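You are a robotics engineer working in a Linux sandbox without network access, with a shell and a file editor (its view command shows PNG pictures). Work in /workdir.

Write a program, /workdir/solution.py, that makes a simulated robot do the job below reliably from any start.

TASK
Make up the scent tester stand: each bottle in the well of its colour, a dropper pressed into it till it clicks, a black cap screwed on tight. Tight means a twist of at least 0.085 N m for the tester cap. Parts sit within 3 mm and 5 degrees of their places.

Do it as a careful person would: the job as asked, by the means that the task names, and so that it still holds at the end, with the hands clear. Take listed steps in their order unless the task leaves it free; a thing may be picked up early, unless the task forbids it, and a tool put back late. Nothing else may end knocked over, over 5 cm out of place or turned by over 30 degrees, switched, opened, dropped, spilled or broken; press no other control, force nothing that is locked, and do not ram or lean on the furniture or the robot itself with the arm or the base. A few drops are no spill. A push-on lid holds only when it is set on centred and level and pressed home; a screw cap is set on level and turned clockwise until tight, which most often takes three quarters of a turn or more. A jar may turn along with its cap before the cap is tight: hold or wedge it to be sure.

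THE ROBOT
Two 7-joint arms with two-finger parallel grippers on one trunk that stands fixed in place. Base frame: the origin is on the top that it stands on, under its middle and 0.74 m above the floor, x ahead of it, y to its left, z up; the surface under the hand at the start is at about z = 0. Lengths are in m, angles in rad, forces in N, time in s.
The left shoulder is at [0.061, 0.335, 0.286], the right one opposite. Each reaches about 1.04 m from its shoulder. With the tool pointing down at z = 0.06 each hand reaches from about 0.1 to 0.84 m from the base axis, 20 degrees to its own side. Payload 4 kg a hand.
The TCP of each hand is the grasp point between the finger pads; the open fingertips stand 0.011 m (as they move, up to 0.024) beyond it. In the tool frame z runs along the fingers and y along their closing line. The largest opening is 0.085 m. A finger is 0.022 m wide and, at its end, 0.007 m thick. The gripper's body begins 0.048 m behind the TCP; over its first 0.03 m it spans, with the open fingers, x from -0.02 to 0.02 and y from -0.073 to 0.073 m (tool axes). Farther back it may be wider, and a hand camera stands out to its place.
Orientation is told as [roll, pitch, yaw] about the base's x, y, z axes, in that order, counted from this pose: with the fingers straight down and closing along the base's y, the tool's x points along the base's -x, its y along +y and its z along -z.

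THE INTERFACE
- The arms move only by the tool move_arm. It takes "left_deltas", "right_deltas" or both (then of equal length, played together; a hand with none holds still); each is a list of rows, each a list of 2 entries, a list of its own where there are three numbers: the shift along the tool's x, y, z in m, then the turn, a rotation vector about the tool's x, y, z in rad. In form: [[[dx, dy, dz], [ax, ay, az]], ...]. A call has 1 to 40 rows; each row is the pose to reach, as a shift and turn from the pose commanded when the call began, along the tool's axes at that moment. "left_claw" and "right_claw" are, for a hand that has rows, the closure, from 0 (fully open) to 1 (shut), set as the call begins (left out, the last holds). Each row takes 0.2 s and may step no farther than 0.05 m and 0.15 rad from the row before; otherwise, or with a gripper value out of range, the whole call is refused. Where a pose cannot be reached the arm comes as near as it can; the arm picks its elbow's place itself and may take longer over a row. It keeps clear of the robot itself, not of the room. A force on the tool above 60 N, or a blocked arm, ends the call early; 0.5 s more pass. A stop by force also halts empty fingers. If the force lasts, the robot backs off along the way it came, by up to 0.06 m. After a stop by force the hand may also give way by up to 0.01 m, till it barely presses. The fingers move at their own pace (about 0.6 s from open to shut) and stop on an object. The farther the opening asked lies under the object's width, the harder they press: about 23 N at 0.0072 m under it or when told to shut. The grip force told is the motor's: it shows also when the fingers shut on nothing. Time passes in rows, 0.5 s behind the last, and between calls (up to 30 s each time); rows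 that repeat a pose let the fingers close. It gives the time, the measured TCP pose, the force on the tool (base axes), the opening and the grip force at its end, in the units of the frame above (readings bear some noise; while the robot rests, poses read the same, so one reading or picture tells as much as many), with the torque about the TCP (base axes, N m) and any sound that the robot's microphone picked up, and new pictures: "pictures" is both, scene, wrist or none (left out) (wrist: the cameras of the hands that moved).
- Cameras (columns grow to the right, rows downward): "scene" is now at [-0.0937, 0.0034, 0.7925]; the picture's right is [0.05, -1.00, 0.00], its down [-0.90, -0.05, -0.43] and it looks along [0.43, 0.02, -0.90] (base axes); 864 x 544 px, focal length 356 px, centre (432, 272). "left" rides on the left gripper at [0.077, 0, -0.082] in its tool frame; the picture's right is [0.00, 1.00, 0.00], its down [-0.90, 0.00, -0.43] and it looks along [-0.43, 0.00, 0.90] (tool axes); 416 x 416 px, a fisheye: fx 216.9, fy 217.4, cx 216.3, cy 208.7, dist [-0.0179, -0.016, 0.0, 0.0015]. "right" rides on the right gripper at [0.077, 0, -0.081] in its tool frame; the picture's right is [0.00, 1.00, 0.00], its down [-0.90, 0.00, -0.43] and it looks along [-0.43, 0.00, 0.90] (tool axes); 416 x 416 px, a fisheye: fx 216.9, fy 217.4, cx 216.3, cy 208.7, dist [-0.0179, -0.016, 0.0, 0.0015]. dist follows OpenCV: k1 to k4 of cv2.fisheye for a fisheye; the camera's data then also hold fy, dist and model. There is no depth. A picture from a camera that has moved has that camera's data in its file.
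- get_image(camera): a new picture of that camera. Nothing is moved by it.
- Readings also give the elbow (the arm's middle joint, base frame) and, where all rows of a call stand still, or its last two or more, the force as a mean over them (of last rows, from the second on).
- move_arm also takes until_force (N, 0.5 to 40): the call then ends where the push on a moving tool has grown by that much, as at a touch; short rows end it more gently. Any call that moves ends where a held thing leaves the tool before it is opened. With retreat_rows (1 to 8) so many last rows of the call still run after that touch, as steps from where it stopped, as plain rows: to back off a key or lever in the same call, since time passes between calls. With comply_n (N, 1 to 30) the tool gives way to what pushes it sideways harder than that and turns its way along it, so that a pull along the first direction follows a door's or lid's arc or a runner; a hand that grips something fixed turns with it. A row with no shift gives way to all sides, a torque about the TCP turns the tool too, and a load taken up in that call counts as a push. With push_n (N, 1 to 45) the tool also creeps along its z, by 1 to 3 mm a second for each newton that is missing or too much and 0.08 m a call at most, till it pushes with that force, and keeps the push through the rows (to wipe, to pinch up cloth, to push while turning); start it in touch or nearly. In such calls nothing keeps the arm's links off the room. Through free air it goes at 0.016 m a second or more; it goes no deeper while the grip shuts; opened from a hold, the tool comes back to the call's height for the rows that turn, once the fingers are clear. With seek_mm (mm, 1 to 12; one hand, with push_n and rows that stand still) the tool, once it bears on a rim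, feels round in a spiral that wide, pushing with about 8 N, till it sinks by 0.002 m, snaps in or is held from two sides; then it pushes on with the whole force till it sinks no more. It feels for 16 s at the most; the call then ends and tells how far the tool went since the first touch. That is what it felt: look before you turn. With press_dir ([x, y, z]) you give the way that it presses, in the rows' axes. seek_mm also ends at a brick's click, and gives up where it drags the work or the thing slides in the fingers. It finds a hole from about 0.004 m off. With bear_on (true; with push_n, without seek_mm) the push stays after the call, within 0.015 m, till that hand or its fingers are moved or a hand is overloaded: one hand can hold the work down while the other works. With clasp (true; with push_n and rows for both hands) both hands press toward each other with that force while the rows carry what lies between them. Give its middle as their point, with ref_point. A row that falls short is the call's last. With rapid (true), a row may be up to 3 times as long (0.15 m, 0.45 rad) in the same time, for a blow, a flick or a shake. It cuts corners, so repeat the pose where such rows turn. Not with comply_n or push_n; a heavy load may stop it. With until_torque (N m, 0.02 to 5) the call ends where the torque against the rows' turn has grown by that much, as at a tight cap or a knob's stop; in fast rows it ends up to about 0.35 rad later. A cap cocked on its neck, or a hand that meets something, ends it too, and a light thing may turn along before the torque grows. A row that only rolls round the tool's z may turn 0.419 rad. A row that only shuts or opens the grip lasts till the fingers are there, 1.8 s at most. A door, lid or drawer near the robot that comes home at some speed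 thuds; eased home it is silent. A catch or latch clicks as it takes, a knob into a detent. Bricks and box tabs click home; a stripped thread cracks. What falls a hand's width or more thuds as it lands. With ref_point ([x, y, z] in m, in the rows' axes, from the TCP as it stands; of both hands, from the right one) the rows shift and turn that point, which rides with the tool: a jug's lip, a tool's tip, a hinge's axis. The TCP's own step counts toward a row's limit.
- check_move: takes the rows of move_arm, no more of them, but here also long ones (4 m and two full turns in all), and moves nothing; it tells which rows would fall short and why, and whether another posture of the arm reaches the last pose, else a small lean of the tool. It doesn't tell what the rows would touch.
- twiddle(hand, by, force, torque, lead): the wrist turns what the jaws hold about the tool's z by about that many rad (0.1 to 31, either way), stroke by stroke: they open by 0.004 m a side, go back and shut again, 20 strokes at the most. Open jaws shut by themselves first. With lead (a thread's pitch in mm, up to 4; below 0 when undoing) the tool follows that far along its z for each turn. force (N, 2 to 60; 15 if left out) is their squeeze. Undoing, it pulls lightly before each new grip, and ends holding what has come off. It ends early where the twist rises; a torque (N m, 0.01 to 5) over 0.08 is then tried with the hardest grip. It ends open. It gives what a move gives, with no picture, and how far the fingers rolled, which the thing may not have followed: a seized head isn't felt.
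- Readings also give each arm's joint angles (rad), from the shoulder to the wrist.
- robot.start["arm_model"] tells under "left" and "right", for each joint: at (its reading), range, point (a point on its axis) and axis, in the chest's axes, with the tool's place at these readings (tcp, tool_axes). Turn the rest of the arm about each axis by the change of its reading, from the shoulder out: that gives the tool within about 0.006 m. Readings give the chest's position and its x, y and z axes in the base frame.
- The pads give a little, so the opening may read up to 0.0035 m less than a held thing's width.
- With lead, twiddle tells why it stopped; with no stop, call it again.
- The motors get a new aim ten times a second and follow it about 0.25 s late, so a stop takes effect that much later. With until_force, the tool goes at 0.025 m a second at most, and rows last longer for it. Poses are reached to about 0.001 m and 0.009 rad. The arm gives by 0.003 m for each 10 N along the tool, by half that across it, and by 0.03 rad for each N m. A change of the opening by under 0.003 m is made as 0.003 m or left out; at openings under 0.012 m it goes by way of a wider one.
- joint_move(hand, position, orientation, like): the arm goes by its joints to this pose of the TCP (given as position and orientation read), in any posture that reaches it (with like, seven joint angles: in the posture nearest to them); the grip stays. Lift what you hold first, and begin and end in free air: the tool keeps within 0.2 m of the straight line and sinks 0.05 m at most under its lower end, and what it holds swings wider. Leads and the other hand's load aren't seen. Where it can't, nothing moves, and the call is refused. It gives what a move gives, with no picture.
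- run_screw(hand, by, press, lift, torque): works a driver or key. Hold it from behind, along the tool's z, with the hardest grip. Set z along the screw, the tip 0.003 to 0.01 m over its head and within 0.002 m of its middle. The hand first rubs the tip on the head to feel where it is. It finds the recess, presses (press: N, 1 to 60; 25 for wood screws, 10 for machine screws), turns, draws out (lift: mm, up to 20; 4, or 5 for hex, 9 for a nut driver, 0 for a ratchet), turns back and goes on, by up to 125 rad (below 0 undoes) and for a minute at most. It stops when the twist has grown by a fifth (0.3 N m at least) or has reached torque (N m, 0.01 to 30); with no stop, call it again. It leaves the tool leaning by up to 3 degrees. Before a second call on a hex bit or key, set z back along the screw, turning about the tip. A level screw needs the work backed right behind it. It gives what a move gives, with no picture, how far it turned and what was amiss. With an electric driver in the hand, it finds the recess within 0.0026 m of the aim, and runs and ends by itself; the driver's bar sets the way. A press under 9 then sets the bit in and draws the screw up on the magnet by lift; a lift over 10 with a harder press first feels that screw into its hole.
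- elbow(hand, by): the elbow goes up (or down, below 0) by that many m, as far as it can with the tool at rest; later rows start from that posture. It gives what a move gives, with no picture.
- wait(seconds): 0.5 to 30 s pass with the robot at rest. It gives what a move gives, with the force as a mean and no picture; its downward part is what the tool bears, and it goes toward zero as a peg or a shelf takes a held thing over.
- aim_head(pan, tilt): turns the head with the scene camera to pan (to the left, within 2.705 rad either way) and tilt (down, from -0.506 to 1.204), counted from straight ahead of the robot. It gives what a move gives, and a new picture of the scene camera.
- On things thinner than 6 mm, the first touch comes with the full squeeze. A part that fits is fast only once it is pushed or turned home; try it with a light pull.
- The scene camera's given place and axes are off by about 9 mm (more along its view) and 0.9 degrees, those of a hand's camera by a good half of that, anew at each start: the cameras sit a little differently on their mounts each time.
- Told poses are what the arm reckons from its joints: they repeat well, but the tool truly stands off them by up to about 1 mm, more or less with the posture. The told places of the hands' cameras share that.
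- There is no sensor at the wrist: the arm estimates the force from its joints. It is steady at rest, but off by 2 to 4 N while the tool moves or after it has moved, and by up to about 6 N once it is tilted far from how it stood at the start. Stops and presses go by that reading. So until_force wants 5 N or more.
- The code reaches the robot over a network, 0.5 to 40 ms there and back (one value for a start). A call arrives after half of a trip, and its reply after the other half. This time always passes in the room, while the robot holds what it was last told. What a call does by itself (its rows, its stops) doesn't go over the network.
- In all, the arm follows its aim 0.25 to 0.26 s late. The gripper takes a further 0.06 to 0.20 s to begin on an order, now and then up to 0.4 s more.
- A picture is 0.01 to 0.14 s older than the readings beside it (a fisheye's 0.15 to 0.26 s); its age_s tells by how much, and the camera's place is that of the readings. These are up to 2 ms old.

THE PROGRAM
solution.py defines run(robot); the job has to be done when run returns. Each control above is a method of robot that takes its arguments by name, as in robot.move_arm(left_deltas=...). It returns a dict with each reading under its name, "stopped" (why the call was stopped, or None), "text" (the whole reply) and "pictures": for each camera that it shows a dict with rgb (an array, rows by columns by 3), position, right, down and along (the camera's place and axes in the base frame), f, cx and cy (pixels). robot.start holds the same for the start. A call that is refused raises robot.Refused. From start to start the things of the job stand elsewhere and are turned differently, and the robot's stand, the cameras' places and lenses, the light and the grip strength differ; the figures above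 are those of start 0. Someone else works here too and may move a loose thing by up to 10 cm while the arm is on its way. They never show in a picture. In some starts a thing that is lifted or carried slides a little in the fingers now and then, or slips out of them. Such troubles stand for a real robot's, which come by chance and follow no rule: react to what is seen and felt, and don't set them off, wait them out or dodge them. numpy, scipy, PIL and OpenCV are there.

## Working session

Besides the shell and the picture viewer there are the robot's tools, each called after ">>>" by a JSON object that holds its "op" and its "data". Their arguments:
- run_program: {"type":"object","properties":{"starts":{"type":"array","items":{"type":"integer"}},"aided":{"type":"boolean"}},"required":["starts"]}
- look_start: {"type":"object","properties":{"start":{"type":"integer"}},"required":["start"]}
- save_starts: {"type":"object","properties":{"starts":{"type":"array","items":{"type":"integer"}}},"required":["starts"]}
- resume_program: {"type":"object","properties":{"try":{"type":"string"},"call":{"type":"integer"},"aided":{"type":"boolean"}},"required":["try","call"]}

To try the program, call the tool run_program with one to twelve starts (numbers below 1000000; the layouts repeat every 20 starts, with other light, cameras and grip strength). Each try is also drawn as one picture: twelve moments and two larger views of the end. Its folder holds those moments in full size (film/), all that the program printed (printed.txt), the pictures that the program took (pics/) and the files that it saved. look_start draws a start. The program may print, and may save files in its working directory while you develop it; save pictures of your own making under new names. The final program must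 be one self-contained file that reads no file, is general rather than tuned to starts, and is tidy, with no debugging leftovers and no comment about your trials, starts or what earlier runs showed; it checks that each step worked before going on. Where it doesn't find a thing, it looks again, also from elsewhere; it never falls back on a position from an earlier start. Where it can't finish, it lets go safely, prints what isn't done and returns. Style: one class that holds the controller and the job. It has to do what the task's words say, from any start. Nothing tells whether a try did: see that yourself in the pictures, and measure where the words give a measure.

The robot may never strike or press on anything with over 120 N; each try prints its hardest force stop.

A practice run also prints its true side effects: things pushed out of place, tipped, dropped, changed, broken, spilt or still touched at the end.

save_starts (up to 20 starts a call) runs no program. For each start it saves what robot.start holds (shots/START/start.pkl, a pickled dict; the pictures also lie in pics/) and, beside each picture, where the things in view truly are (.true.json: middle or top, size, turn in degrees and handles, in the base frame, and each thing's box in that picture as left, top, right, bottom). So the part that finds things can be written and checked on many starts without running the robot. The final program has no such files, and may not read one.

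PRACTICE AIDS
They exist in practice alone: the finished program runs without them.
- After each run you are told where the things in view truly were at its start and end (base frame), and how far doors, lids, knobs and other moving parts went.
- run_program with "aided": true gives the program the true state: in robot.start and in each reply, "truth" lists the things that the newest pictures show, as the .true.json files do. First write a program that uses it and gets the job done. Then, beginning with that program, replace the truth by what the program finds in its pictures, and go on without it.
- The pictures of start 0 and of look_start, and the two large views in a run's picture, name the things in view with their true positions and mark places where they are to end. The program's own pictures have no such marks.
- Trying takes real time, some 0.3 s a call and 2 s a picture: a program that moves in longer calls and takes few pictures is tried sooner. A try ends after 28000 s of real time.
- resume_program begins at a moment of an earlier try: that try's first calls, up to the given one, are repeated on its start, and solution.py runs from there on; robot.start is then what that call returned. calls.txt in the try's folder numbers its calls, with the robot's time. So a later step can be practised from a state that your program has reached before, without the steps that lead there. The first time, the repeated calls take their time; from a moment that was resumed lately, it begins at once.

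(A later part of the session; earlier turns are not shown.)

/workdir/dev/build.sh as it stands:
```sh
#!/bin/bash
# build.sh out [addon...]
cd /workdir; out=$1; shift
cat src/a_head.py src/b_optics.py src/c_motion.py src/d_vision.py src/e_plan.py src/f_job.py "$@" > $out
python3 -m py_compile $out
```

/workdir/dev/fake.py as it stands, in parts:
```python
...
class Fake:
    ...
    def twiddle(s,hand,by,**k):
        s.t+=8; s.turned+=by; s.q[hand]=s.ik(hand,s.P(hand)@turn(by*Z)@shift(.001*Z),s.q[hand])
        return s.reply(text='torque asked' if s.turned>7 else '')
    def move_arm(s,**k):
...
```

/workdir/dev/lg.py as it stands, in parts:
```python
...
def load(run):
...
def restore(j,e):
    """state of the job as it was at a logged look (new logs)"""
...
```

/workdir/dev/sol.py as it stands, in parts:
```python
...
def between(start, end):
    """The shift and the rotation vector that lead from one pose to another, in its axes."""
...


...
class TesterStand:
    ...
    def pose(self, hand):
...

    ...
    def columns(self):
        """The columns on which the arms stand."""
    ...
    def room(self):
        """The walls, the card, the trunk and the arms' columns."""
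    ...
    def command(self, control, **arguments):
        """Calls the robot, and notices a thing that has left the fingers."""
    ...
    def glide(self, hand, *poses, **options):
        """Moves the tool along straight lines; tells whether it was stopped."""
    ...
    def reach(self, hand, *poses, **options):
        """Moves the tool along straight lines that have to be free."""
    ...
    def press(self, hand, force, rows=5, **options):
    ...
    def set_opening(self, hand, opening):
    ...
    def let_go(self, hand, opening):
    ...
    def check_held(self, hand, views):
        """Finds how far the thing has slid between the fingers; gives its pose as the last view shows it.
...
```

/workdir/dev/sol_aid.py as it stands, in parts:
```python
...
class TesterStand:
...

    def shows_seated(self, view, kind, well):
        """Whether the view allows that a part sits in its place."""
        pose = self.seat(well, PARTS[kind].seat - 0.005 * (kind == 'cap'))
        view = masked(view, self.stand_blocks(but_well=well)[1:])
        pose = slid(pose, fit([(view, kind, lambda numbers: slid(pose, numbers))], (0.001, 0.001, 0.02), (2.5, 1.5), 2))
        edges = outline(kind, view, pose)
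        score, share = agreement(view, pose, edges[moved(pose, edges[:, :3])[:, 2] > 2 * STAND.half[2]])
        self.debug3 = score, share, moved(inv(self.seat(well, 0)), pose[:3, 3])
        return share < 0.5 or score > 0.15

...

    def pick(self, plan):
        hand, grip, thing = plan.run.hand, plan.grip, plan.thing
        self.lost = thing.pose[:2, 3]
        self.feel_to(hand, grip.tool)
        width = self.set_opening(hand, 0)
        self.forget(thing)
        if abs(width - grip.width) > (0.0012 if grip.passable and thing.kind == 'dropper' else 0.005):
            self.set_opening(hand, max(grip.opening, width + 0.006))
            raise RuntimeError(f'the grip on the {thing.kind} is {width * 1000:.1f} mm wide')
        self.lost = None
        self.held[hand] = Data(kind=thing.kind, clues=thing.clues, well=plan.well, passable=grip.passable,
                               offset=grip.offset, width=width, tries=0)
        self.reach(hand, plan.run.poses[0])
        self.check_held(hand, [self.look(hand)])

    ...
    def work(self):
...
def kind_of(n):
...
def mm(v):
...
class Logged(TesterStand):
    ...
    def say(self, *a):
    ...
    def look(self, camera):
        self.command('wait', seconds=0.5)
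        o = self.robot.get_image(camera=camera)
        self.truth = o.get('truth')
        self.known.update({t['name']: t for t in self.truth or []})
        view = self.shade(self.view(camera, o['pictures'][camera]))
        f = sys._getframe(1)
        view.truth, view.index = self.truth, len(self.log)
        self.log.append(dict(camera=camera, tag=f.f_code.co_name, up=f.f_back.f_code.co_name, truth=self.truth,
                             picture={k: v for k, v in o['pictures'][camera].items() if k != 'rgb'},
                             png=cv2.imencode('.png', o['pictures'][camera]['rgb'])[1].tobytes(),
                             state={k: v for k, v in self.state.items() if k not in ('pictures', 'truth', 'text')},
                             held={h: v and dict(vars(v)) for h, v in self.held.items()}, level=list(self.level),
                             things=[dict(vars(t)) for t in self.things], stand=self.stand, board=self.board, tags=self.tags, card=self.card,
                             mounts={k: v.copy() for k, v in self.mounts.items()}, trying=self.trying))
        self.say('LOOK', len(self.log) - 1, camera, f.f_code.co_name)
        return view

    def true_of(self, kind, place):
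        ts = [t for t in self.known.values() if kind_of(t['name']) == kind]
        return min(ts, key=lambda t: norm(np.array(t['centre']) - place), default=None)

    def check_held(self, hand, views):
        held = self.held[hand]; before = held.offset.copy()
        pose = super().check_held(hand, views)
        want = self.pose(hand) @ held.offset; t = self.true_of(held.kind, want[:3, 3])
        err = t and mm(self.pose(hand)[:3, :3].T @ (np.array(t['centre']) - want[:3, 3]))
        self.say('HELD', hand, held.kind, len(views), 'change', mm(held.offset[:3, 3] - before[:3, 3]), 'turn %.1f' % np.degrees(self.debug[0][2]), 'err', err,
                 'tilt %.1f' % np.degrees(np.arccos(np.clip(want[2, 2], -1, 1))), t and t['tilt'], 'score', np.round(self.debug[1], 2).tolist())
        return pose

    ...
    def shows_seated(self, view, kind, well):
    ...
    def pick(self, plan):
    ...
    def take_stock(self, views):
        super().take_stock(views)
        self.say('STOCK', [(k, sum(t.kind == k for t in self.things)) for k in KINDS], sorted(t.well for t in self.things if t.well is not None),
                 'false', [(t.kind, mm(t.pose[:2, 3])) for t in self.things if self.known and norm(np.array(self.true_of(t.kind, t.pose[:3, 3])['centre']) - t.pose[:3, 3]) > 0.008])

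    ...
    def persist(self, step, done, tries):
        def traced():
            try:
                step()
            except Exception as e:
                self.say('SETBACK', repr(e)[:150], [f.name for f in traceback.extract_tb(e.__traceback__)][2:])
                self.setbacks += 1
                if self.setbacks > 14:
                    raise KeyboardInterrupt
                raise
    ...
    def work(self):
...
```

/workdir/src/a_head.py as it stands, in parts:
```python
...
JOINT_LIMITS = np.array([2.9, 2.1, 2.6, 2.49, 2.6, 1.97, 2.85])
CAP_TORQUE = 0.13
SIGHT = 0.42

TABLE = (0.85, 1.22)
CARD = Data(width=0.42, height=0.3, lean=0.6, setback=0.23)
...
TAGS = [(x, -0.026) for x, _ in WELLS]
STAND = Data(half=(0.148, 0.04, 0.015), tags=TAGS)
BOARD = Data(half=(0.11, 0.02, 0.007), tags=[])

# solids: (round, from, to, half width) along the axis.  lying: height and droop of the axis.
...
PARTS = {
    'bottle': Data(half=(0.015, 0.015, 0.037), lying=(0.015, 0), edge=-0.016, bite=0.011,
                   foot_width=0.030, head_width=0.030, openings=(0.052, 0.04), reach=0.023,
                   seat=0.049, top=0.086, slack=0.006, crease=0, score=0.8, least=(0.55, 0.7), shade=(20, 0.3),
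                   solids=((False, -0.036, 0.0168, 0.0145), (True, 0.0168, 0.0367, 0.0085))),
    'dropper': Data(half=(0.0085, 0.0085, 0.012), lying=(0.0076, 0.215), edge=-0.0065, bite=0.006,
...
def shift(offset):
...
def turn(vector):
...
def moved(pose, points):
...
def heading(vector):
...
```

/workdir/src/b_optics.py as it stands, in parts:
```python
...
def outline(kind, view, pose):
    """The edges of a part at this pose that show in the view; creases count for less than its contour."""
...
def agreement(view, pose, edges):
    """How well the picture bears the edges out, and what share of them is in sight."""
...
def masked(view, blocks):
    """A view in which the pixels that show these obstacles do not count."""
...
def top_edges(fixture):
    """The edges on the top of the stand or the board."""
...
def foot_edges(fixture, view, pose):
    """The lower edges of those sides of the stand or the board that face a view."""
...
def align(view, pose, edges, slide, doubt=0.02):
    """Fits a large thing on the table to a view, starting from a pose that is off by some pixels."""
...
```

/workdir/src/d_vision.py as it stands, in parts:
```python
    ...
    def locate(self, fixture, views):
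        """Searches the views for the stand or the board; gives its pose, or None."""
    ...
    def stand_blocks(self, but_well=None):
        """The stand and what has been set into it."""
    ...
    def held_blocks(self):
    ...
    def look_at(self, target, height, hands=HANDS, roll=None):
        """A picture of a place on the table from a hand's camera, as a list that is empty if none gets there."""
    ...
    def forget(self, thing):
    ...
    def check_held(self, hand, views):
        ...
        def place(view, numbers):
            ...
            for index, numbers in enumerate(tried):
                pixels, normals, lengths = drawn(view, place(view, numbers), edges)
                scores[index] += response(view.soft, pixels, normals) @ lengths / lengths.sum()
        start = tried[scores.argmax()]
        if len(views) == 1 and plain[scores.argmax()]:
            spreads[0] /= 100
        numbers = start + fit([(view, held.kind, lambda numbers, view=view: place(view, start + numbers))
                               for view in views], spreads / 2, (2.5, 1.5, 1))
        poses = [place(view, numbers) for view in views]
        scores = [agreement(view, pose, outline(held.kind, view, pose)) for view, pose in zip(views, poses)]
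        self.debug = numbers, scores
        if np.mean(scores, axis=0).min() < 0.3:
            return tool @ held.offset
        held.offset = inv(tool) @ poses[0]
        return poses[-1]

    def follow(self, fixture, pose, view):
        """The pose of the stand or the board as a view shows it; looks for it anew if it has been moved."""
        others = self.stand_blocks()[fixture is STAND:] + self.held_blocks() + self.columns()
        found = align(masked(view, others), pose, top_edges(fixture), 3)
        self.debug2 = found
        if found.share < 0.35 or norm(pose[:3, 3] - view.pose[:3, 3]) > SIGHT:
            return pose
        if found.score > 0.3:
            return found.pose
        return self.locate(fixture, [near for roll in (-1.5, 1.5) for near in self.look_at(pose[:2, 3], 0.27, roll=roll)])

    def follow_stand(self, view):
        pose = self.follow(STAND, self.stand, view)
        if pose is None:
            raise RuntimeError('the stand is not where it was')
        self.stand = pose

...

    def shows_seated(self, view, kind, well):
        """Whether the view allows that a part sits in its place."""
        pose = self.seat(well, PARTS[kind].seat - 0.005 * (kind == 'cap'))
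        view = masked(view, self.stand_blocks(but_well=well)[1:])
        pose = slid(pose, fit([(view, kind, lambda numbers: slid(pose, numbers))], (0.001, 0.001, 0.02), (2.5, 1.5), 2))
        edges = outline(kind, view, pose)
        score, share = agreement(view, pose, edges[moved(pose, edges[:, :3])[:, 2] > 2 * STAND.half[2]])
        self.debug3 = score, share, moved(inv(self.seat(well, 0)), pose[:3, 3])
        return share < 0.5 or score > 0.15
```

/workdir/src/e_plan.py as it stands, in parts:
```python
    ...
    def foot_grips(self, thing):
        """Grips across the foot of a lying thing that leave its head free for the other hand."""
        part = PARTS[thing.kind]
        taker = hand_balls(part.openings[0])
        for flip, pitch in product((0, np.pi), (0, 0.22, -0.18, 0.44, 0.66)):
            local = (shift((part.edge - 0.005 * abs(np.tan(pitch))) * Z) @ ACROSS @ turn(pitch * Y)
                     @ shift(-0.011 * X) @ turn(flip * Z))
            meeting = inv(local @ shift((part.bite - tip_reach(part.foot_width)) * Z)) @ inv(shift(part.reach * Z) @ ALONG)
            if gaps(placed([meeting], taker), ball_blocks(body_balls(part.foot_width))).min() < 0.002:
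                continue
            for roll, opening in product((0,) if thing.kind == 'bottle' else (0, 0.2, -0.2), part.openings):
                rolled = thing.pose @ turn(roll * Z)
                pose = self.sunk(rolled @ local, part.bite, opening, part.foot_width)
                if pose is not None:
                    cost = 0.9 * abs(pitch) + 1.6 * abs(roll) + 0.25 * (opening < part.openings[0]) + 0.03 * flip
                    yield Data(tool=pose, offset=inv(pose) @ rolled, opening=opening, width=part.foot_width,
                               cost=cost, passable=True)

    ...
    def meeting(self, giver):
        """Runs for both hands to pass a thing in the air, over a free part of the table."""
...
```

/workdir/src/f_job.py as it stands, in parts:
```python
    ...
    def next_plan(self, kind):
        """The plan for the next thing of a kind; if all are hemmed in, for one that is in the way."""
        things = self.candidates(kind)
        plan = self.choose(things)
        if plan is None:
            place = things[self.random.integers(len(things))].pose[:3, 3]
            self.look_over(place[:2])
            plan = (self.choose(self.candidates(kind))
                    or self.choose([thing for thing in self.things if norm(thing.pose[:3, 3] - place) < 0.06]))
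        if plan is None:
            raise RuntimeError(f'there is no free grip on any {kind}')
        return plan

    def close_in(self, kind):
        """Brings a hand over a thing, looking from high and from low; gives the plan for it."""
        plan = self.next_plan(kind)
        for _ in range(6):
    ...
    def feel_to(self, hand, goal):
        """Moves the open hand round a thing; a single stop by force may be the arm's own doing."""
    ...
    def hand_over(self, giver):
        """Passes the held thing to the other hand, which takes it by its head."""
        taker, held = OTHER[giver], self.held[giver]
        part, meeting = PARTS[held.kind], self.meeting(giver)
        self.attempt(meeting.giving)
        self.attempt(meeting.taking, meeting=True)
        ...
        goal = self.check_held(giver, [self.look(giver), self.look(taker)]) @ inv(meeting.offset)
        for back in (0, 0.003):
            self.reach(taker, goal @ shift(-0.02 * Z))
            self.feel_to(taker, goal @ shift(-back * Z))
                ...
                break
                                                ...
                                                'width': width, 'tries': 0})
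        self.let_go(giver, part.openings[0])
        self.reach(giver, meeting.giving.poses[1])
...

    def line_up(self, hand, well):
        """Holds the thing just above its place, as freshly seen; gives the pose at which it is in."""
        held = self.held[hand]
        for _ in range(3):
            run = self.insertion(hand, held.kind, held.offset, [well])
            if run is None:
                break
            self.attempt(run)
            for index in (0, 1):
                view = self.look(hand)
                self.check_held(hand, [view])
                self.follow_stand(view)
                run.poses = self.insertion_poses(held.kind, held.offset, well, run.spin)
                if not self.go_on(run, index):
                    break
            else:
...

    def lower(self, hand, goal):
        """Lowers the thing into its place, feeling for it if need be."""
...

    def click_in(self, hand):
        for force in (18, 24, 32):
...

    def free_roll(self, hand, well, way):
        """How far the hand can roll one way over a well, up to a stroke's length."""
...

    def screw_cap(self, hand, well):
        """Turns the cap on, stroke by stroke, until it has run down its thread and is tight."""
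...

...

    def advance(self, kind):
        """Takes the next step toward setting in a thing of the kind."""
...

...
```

```bash
cd /workdir; python3 - <<'E'
def sub(p, pairs):
    s=open(p).read()
    for a,b in pairs:
        if isinstance(a,tuple):
            i=s.index(a[0]); k=s.index(a[1],i) if a[1] else len(s); s=s[:i]+b+s[k:]
        else:
            assert s.count(a)==1,(p,a,s.count(a)); s=s.replace(a,b)
    open(p,'w').write(s)

sub('src/a_head.py',[
('''STAND = Data(half=(0.148, 0.04, 0.015), tags=TAGS)
BOARD = Data(half=(0.11, 0.02, 0.007), tags=[])
''','''
# least: the agreement that all edges and the crosswise ones need for it to count as still there.
STAND = Data(half=(0.148, 0.04, 0.015), tags=TAGS, least=(0.35, 0.45))
BOARD = Data(half=(0.11, 0.02, 0.007), tags=[], least=(0.3, -1))
'''),
('CAP_TORQUE = 0.13\n','CAP_TORQUE = 0.13\nCAP_LEAD_MM = 3.0\nPROBES = [0.0019 * np.array([np.cos(angle), np.sin(angle), 0]) for angle in np.radians([180, 0, 120, 300, 240, 60])]\n'),
])

sub('src/d_vision.py',[
(('        poses = [place(view, numbers) for view in views]\n        scores = [agreement','    def follow_stand'),
'''        poses = [place(view, numbers) for view in views]
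        scores = [agreement(view, pose, outline(held.kind, view, pose)) for view, pose in zip(views, poses)]
        numbers *= 0 if np.mean(scores, axis=0).min() < 0.3 else 0.5 if norm(numbers[:2]) < 0.0028 else 1
        own, last = place(views[0], numbers), place(views[-1], numbers)
        held.offset = inv(tool) @ own
        return last

    def follow(self, fixture, pose, view):
        """The pose of the stand or the board as a view shows it; looks for it anew if it has been moved."""
        view = masked(view, self.stand_blocks()[fixture is STAND:] + self.held_blocks() + self.columns())
        edges = top_edges(fixture)
        if agreement(view, pose, edges)[1] < 0.35 or norm(pose[:3, 3] - view.pose[:3, 3]) > SIGHT:
            return pose
        found = align(view, pose, np.vstack([edges, foot_edges(fixture, view, pose)]), 3, doubt=0.0005).pose
        if np.greater([agreement(view, found, part)[0] for part in (edges, edges[edges[:, 3] == 0])], fixture.least).all():
            return found
        return self.locate(fixture, [near for roll in (-1.5, 1.5) for near in self.look_at(pose[:2, 3], 0.27, roll=roll)])

'''),
(('\n    def shows_seated',None),'\n'),
])

sub('src/e_plan.py',[
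("                    cost = 0.9 * abs(pitch) + 1.6 * abs(roll) + 0.25 * (opening < part.openings[0]) + 0.03 * flip\n",
 "                    cost = (0.9 * abs(pitch) + 1.6 * abs(roll) + 0.25 * (opening < part.openings[0])\n"
 "                            + flip * (0.12 if thing.kind == 'dropper' else 0.03))\n"),
])

sub('src/f_job.py',[
('''                    return plan
                raise RuntimeError(f'the {thing.kind} cannot be seen from the {hand} hand')
''','''                    return plan
                self.forget(thing)
                self.lost = thing.pose[:2, 3]
                raise RuntimeError(f'the {thing.kind} cannot be seen from the {hand} hand')
'''),
(("        for back in (0, 0.003):\n","        self.let_go(giver, part.openings[0])"),
'''        for _ in range(3):
            self.reach(taker, goal @ shift(-0.02 * Z))
            self.feel_to(taker, goal)
            width = self.set_opening(taker, 0)
            if abs(width - part.head_width) < 0.0012:
                break
            self.set_opening(taker, part.openings[0])
            goal = goal @ shift(np.sign(part.head_width - width) * 0.0025 * Z)
        else:
            raise RuntimeError(f'the {taker} hand got no proper hold on the {held.kind}')
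        self.held[taker] = Data(**vars(held) | {'passable': False, 'offset': meeting.offset, 'width': width, 'tries': 0})
'''),
(("    def lower(self","    def click_in"),
'''    def sink(self, hand, goal):
        """Lowers the held thing till it bears; gives how far above the goal it has stopped."""
        for _ in range(2):
            if self.pose(hand)[2, 3] - goal[2, 3] > PARTS[self.held[hand].kind].slack:
                self.glide(hand, shift(-0.009 * Z) @ goal, until_force=7)
        return self.pose(hand)[2, 3] - goal[2, 3]

    def lower(self, hand, goal):
        """Lowers the thing into its place; if it lands on the rim, tries all round and then feels for it."""
        held = self.held[hand]
        slack, height = PARTS[held.kind].slack, self.sink(hand, goal)
        if held.kind == 'cap' and height > 0.02:
            held.offset, held.well = held.offset @ turn(np.pi * X), None
            raise RuntimeError('the cap is held upside down')
        for probe in PROBES:
            if height > slack:
                aim = shift(moved(turn(heading(goal[:3, 0]) * Z), probe)) @ goal
                self.glide(hand, shift(0.004 * Z) @ self.pose(hand), shift((height + 0.004) * Z) @ aim)
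                height = self.sink(hand, aim)
        if height > slack:
            self.press(hand, 10, seek_mm=5, press_dir=(-goal[2, :3]).tolist())
        if not -0.0075 < self.pose(hand)[2, 3] - goal[2, 3] <= slack:
            raise RuntimeError(f'the {held.kind} does not go into its place')

'''),
(("    def screw_cap(self","    def advance"),
'''    def stroke(self, hand, well, way, torque):
        """Rolls the open hand back, then turns the cap on (way 1) or off (way -1) as far as there is room."""
        self.glide(hand, self.pose(hand) @ turn(-way * self.free_roll(hand, well, -way) * Z))
        reply = self.command('twiddle', hand=hand, by=way * max(self.free_roll(hand, well, way), 0.5), force=20,
                             torque=torque, lead=way * CAP_LEAD_MM)
        return max(abs(reply['fingers rolled']), 0.4), 'torque asked' in reply['text']

    def screw_cap(self, hand, well):
        """Turns the cap on until it has run down its thread and is tight; else takes it off again."""
        held = self.held[hand]
        self.press(hand, 5, rows=3)
        turned, tight = self.free_roll(hand, well, 1), 0
        self.glide(hand, self.pose(hand) @ turn(turned * Z), push_n=5)
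        self.let_go(hand, held.width + 0.01)
        while turned < 18 and tight < 2:
            angle, resists = self.stroke(hand, well, 1, CAP_TORQUE)
            turned, tight = turned + angle, (tight + 1) * resists
        if tight == 2 and turned > 5.5:
            return
        while turned > -2 and self.width(hand) > held.width + 0.003:
            turned -= self.stroke(hand, well, -1, 4 * CAP_TORQUE)[0]
        self.held[hand] = held
        self.set_opening(hand, 0)
        raise RuntimeError('the cap did not get tight')

    def insert(self, hand):
        kind, well = self.held[hand].kind, self.held[hand].well
        goal = self.line_up(hand, well)
        self.sounds = ''
        self.lower(hand, goal)
        if kind == 'dropper':
            self.click_in(hand)
        elif kind == 'cap':
            self.screw_cap(hand, well)
        self.let_go(hand, PARTS[kind].head_width + 0.01)
        self.level[well] += 1

'''),
])
E
grep -n "debug" src/*.py; sed -n '/def check_held/,/def follow_stand/p' src/d_vision.py
```

```text
    def check_held(self, hand, views):
        """Finds how far the thing has slid between the fingers; gives its pose as the last view shows it.

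        One view cannot tell all ways of sliding apart, so it is first of all read for a slide downward.
        """
        held, tool = self.held[hand], self.pose(hand)
        down = turn(np.arctan2(-tool[2, 0], -tool[2, 2]) * Y)

        def place(view, numbers):
            return (shift(numbers[2:] * (view.camera != hand)) @ tool
                    @ shift(moved(down, (numbers[0], 0, numbers[1]))) @ held.offset)

        spreads = np.array((0.002, 0.004, 0.001, 0.001, 0.001))
        tried = np.array(list(product(np.arange(-4, 5) * 0.001, np.arange(-4, 8) * 0.0015, [0], [0], [0])))
        plain = (len(views) > 1) | (tried[:, 0] == 0)
        scores = 0.06 * plain - 0.01 * ((tried / spreads) ** 2).sum(1)
        for view in views:
            edges = outline(held.kind, view, tool @ held.offset)
            for index, numbers in enumerate(tried):
                pixels, normals, lengths = drawn(view, place(view, numbers), edges)
                scores[index] += response(view.soft, pixels, normals) @ lengths / lengths.sum()
        start = tried[scores.argmax()]
        if len(views) == 1 and plain[scores.argmax()]:
            spreads[0] /= 100
        numbers = start + fit([(view, held.kind, lambda numbers, view=view: place(view, start + numbers))
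                               for view in views], spreads / 2, (2.5, 1.5, 1))
        poses = [place(view, numbers) for view in views]
        scores = [agreement(view, pose, outline(held.kind, view, pose)) for view, pose in zip(views, poses)]
        numbers *= 0 if np.mean(scores, axis=0).min() < 0.3 else 0.5 if norm(numbers[:2]) < 0.0028 else 1
        own, last = place(views[0], numbers), place(views[-1], numbers)
        held.offset = inv(tool) @ own
        return last

    def follow(self, fixture, pose, view):
        """The pose of the stand or the board as a view shows it; looks for it anew if it has been moved."""
        view = masked(view, self.stand_blocks()[fixture is STAND:] + self.held_blocks() + self.columns())
        edges = top_edges(fixture)
        if agreement(view, pose, edges)[1] < 0.35 or norm(pose[:3, 3] - view.pose[:3, 3]) > SIGHT:
            return pose
        found = align(view, pose, np.vstack([edges, foot_edges(fixture, view, pose)]), 3, doubt=0.0005).pose
        if np.greater([agreement(view, found, part)[0] for part in (edges, edges[edges[:, 3] == 0])], fixture.least).all():
            return found
        return self.locate(fixture, [near for roll in (-1.5, 1.5) for near in self.look_at(pose[:2, 3], 0.27, roll=roll)])

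    def follow_stand(self, view):
```

```bash
cd /workdir; python3 - <<'E'
def sub(p, pairs):
    s=open(p).read()
    for a,b in pairs:
        if isinstance(a,tuple):
            i=s.index(a[0]); k=s.index(a[1],i) if a[1] else len(s); s=s[:i]+b+s[k:]
        else:
            assert s.count(a)==1,(p,a,s.count(a)); s=s.replace(a,b)
    open(p,'w').write(s)
sub('dev/log.py',[
("        self.known.update({t['name']: t for t in self.truth or []})\n",
 "        self.known.update({t['name']: t for t in self.truth or [] if kind_of(t['name']) not in ('cap', 'dropper')})\n"),
("        ts = [t for t in self.known.values() if kind_of(t['name']) == kind]\n",
 "        ts = [t for t in list(self.known.values()) + (self.truth or []) if kind_of(t['name']) == kind]\n"),
(" 'turn %.1f' % np.degrees(self.debug[0][2]),",""),
(", 'score', np.round(self.debug[1], 2).tolist())",")"),
(("    def follow(self","    def lower("),'''    def follow(self, fixture, pose, view):
        n = len(self.log)
        new = super().follow(fixture, pose, view)
        if new is None or len(self.log) > n or norm(new[:3, 3] - pose[:3, 3]) > 0.004:
            self.say('FOLLOW', 'stand' if fixture is STAND else 'board', view.index, new is not None and mm(new[:3, 3] - pose[:3, 3]))
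        return new

'''),
(("    def shows_seated(","    def pick("),'''    def insert(self, hand):
        kind, well = self.held[hand].kind, self.held[hand].well
        super().insert(hand)
        self.say('SEATED', kind, well)

'''),
("if self.known and norm(np.array(self.true_of(t.kind, t.pose[:3, 3])['centre']) - t.pose[:3, 3]) > 0.008])",
 "if self.known and min(norm(np.array(u['centre']) - t.pose[:3, 3]) for e in self.log for u in e['truth'] if kind_of(u['name']) == t.kind) > 0.008])"),
("if self.setbacks > 14:","if self.setbacks > 18:"),
])
open('dev/stress.py','w').write('''

class Stress(Logged):
    """dev only: spoils the aim of some insertions and fails the first cap"""
    n = {'bottle': 0, 'dropper': 0, 'cap': 0}
    undone = False

    def line_up(self, hand, well):
        goal = super().line_up(hand, well); kind = self.held[hand].kind
        self.n[kind] += 1
        size = {('dropper', 1): .0022, ('dropper', 3): .003, ('cap', 3): .0035, ('bottle', 3): .0025}.get((kind, self.n[kind]), 0)
        if size:
            a = self.state['t'] * 7.3; d = size * np.array([np.cos(a), np.sin(a), 0])
            self.say('SPOIL', kind, mm(d)); goal = shift(d) @ goal
            self.glide(hand, shift(.034 * Z) @ goal)
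        return goal

    def stroke(self, hand, well, way, torque):
        angle, resists = super().stroke(hand, well, way, torque)
        if way > 0 and not self.undone and int(self.robot.start['left_position'][0] * 1e4) % 2 and resists:
            self.undone = True; self.say('FORCED FAILURE')
            return 10, False
        return angle, resists


def run(robot):
    Stress(robot).work()
''')
E
cat dev/aid.py | head -60; dev/build.sh dev/sol_aid.py dev/log.py dev/aid.py
```

```text
class Aided(Logged):
    """dev only: truth in place of sight (for the offline mock)"""
    def true(self, view, word):
        return [t for t in (view.truth or []) if word in t['name']]

    def shade(self, view): return view
    def view(self, camera, picture):
        return super().view(camera, picture) if camera == 'scene' else Data(camera=camera, pose=shift(picture['position']))

    def locate(self, fixture, views):
        t = self.true(views[0], 'stand' if fixture is STAND else 'board')[0]
        return flat(*t['centre'][:2], np.radians(t['yaw']))

    def calibrate(self, hand, views): assert views
    def take_stock(self, views):
        self.tags = np.eye(5, 3); self.board = self.locate(BOARD, views); self.map_table(views[0])
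    def follow(self, fixture, pose, view): return pose
    def check_held(self, hand, views): return self.pose(hand) @ self.held[hand].offset
    def shows_seated(self, *a): return True

    def let_go(self, hand, opening):
        held = self.held[hand]
        if held is not None:
            self.dropped = self.pose(hand) @ held.offset
        super().let_go(hand, opening)

    def map_table(self, view):
        self.things = [t for t in self.things if hasattr(t, 'name')]
        for t in view.truth or []:
            name, c = t['name'], np.array(t['centre'])
            kind = kind_of(name)
            if kind is None or c[2] > 0.043:
                continue
            well = NAMES.index(name.split()[0]) if kind == 'bottle' else None
            old = [o for o in self.things if o.name == name]
            yaw = np.radians(t['yaw']) + np.pi * (kind == 'cap')
            pose = upright_pose(kind, *c[:2], yaw) if c[2] > PARTS[kind].lying[0] + 0.003 else lying_pose(kind, *c[:2], yaw)
            if old:
                old[0].pose = pose
            else:
                self.things.append(Data(kind=kind, well=well, pose=pose, name=name, clues=np.zeros(3)))
        return list(self.things)


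def run(robot):
    Aided(robot).work()
```

```bash
cd /workdir/dev; export OMP_NUM_THREADS=1; sed -i "s/return s.reply(text='torque asked' if s.turned>7 else '')/return s.reply(text='torque asked' if s.turned>7 else '',**{'fingers rolled':by})/" fake.py; timeout 500 python3 fake.py 7 2>&1 | tail -5; cd ..; dev/build.sh solution.py dev/log.py dev/stress.py; dev/build.sh dev/sol.py; cd dev; python3 - <<'E'
from lg import *
j,L=load('012_start5')
for i in (84,106,107):
    v=restore(j,L[i]); print(between(j.stand,j.follow(STAND,j.stand,v)))
    h=L[i]['camera']
    if j.held[h]: print(j.check_held(h,[v])[:3,3])
E
```

```text
END t 1167.8 level [3, 3, 3, 3, 3] pics 142
start 7 cpu 22 relays 0 parks 25
(array([0.00040849, 0.0009511 , 0.        ]), array([0.        , 0.        , 0.00091463]))Traceback (most recent call last):
  File "<stdin>", line 4, in <module>
  File "/workdir/dev/sol.py", line 1188, in follow
    return self.locate(fixture, [near for roll in (-1.5, 1.5) for near in self.look_at(pose[:2, 3], 0.27, roll=roll)])
                                                                          ~~~~~~~~~~~~^^^^^^^^^^^^^^^^^^^^^^^^^^^^^^
  File "/workdir/dev/sol.py", line 1017, in look_at
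    self.attempt(run)
    ~~~~~~~~~~~~^^^^^
  File "/workdir/dev/sol.py", line 1401, in attempt
    self.travel(run, meeting)
    ~~~~~~~~~~~^^^^^^^^^^^^^^
  File "/workdir/dev/sol.py", line 855, in travel
    self.park(other)
    ~~~~~~~~~^^^^^^^
  File "/workdir/dev/sol.py", line 846, in park
    self.swing(hand, route)
    ~~~~~~~~~~^^^^^^^^^^^^^
  File "/workdir/dev/sol.py", line 832, in swing
    reply = self.command('joint_move', hand=hand, position=target[:3, 3].tolist(),
                         orientation=orientation.tolist(), like=posture.tolist())
  File "/workdir/dev/sol.py", line 754, in command
    self.state = getattr(self.robot, control)(**arguments)
                 ~~~~~~~^^^^^^^^^^^^^^^^^^^^^
AttributeError: 'types.SimpleNamespace' object has no attribute 'joint_move'
```

```bash
cd /workdir; sed -i 's/least=(0.35, 0.45))/least=(0.35, 0.33))/' src/a_head.py; dev/build.sh solution.py dev/log.py dev/stress.py; dev/build.sh dev/sol.py; cd dev; export OMP_NUM_THREADS=1; python3 - <<'E'
from lg import *
j,L=load('012_start5')
for i in (84,106):
    v=restore(j,L[i]); print(between(j.stand,j.follow(STAND,j.stand,v)))
    h=L[i]['camera']
    if j.held[h]: print(j.check_held(h,[v])[:3,3])
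E
```

```text
(array([0.00040849, 0.0009511 , 0.        ]), array([0.        , 0.        , 0.00091463]))
(array([-1.13604708e-03, -3.86096203e-05,  0.00000000e+00]), array([ 0.        ,  0.        , -0.00129506]))
[0.19489704 0.17000935 0.15536536]
```

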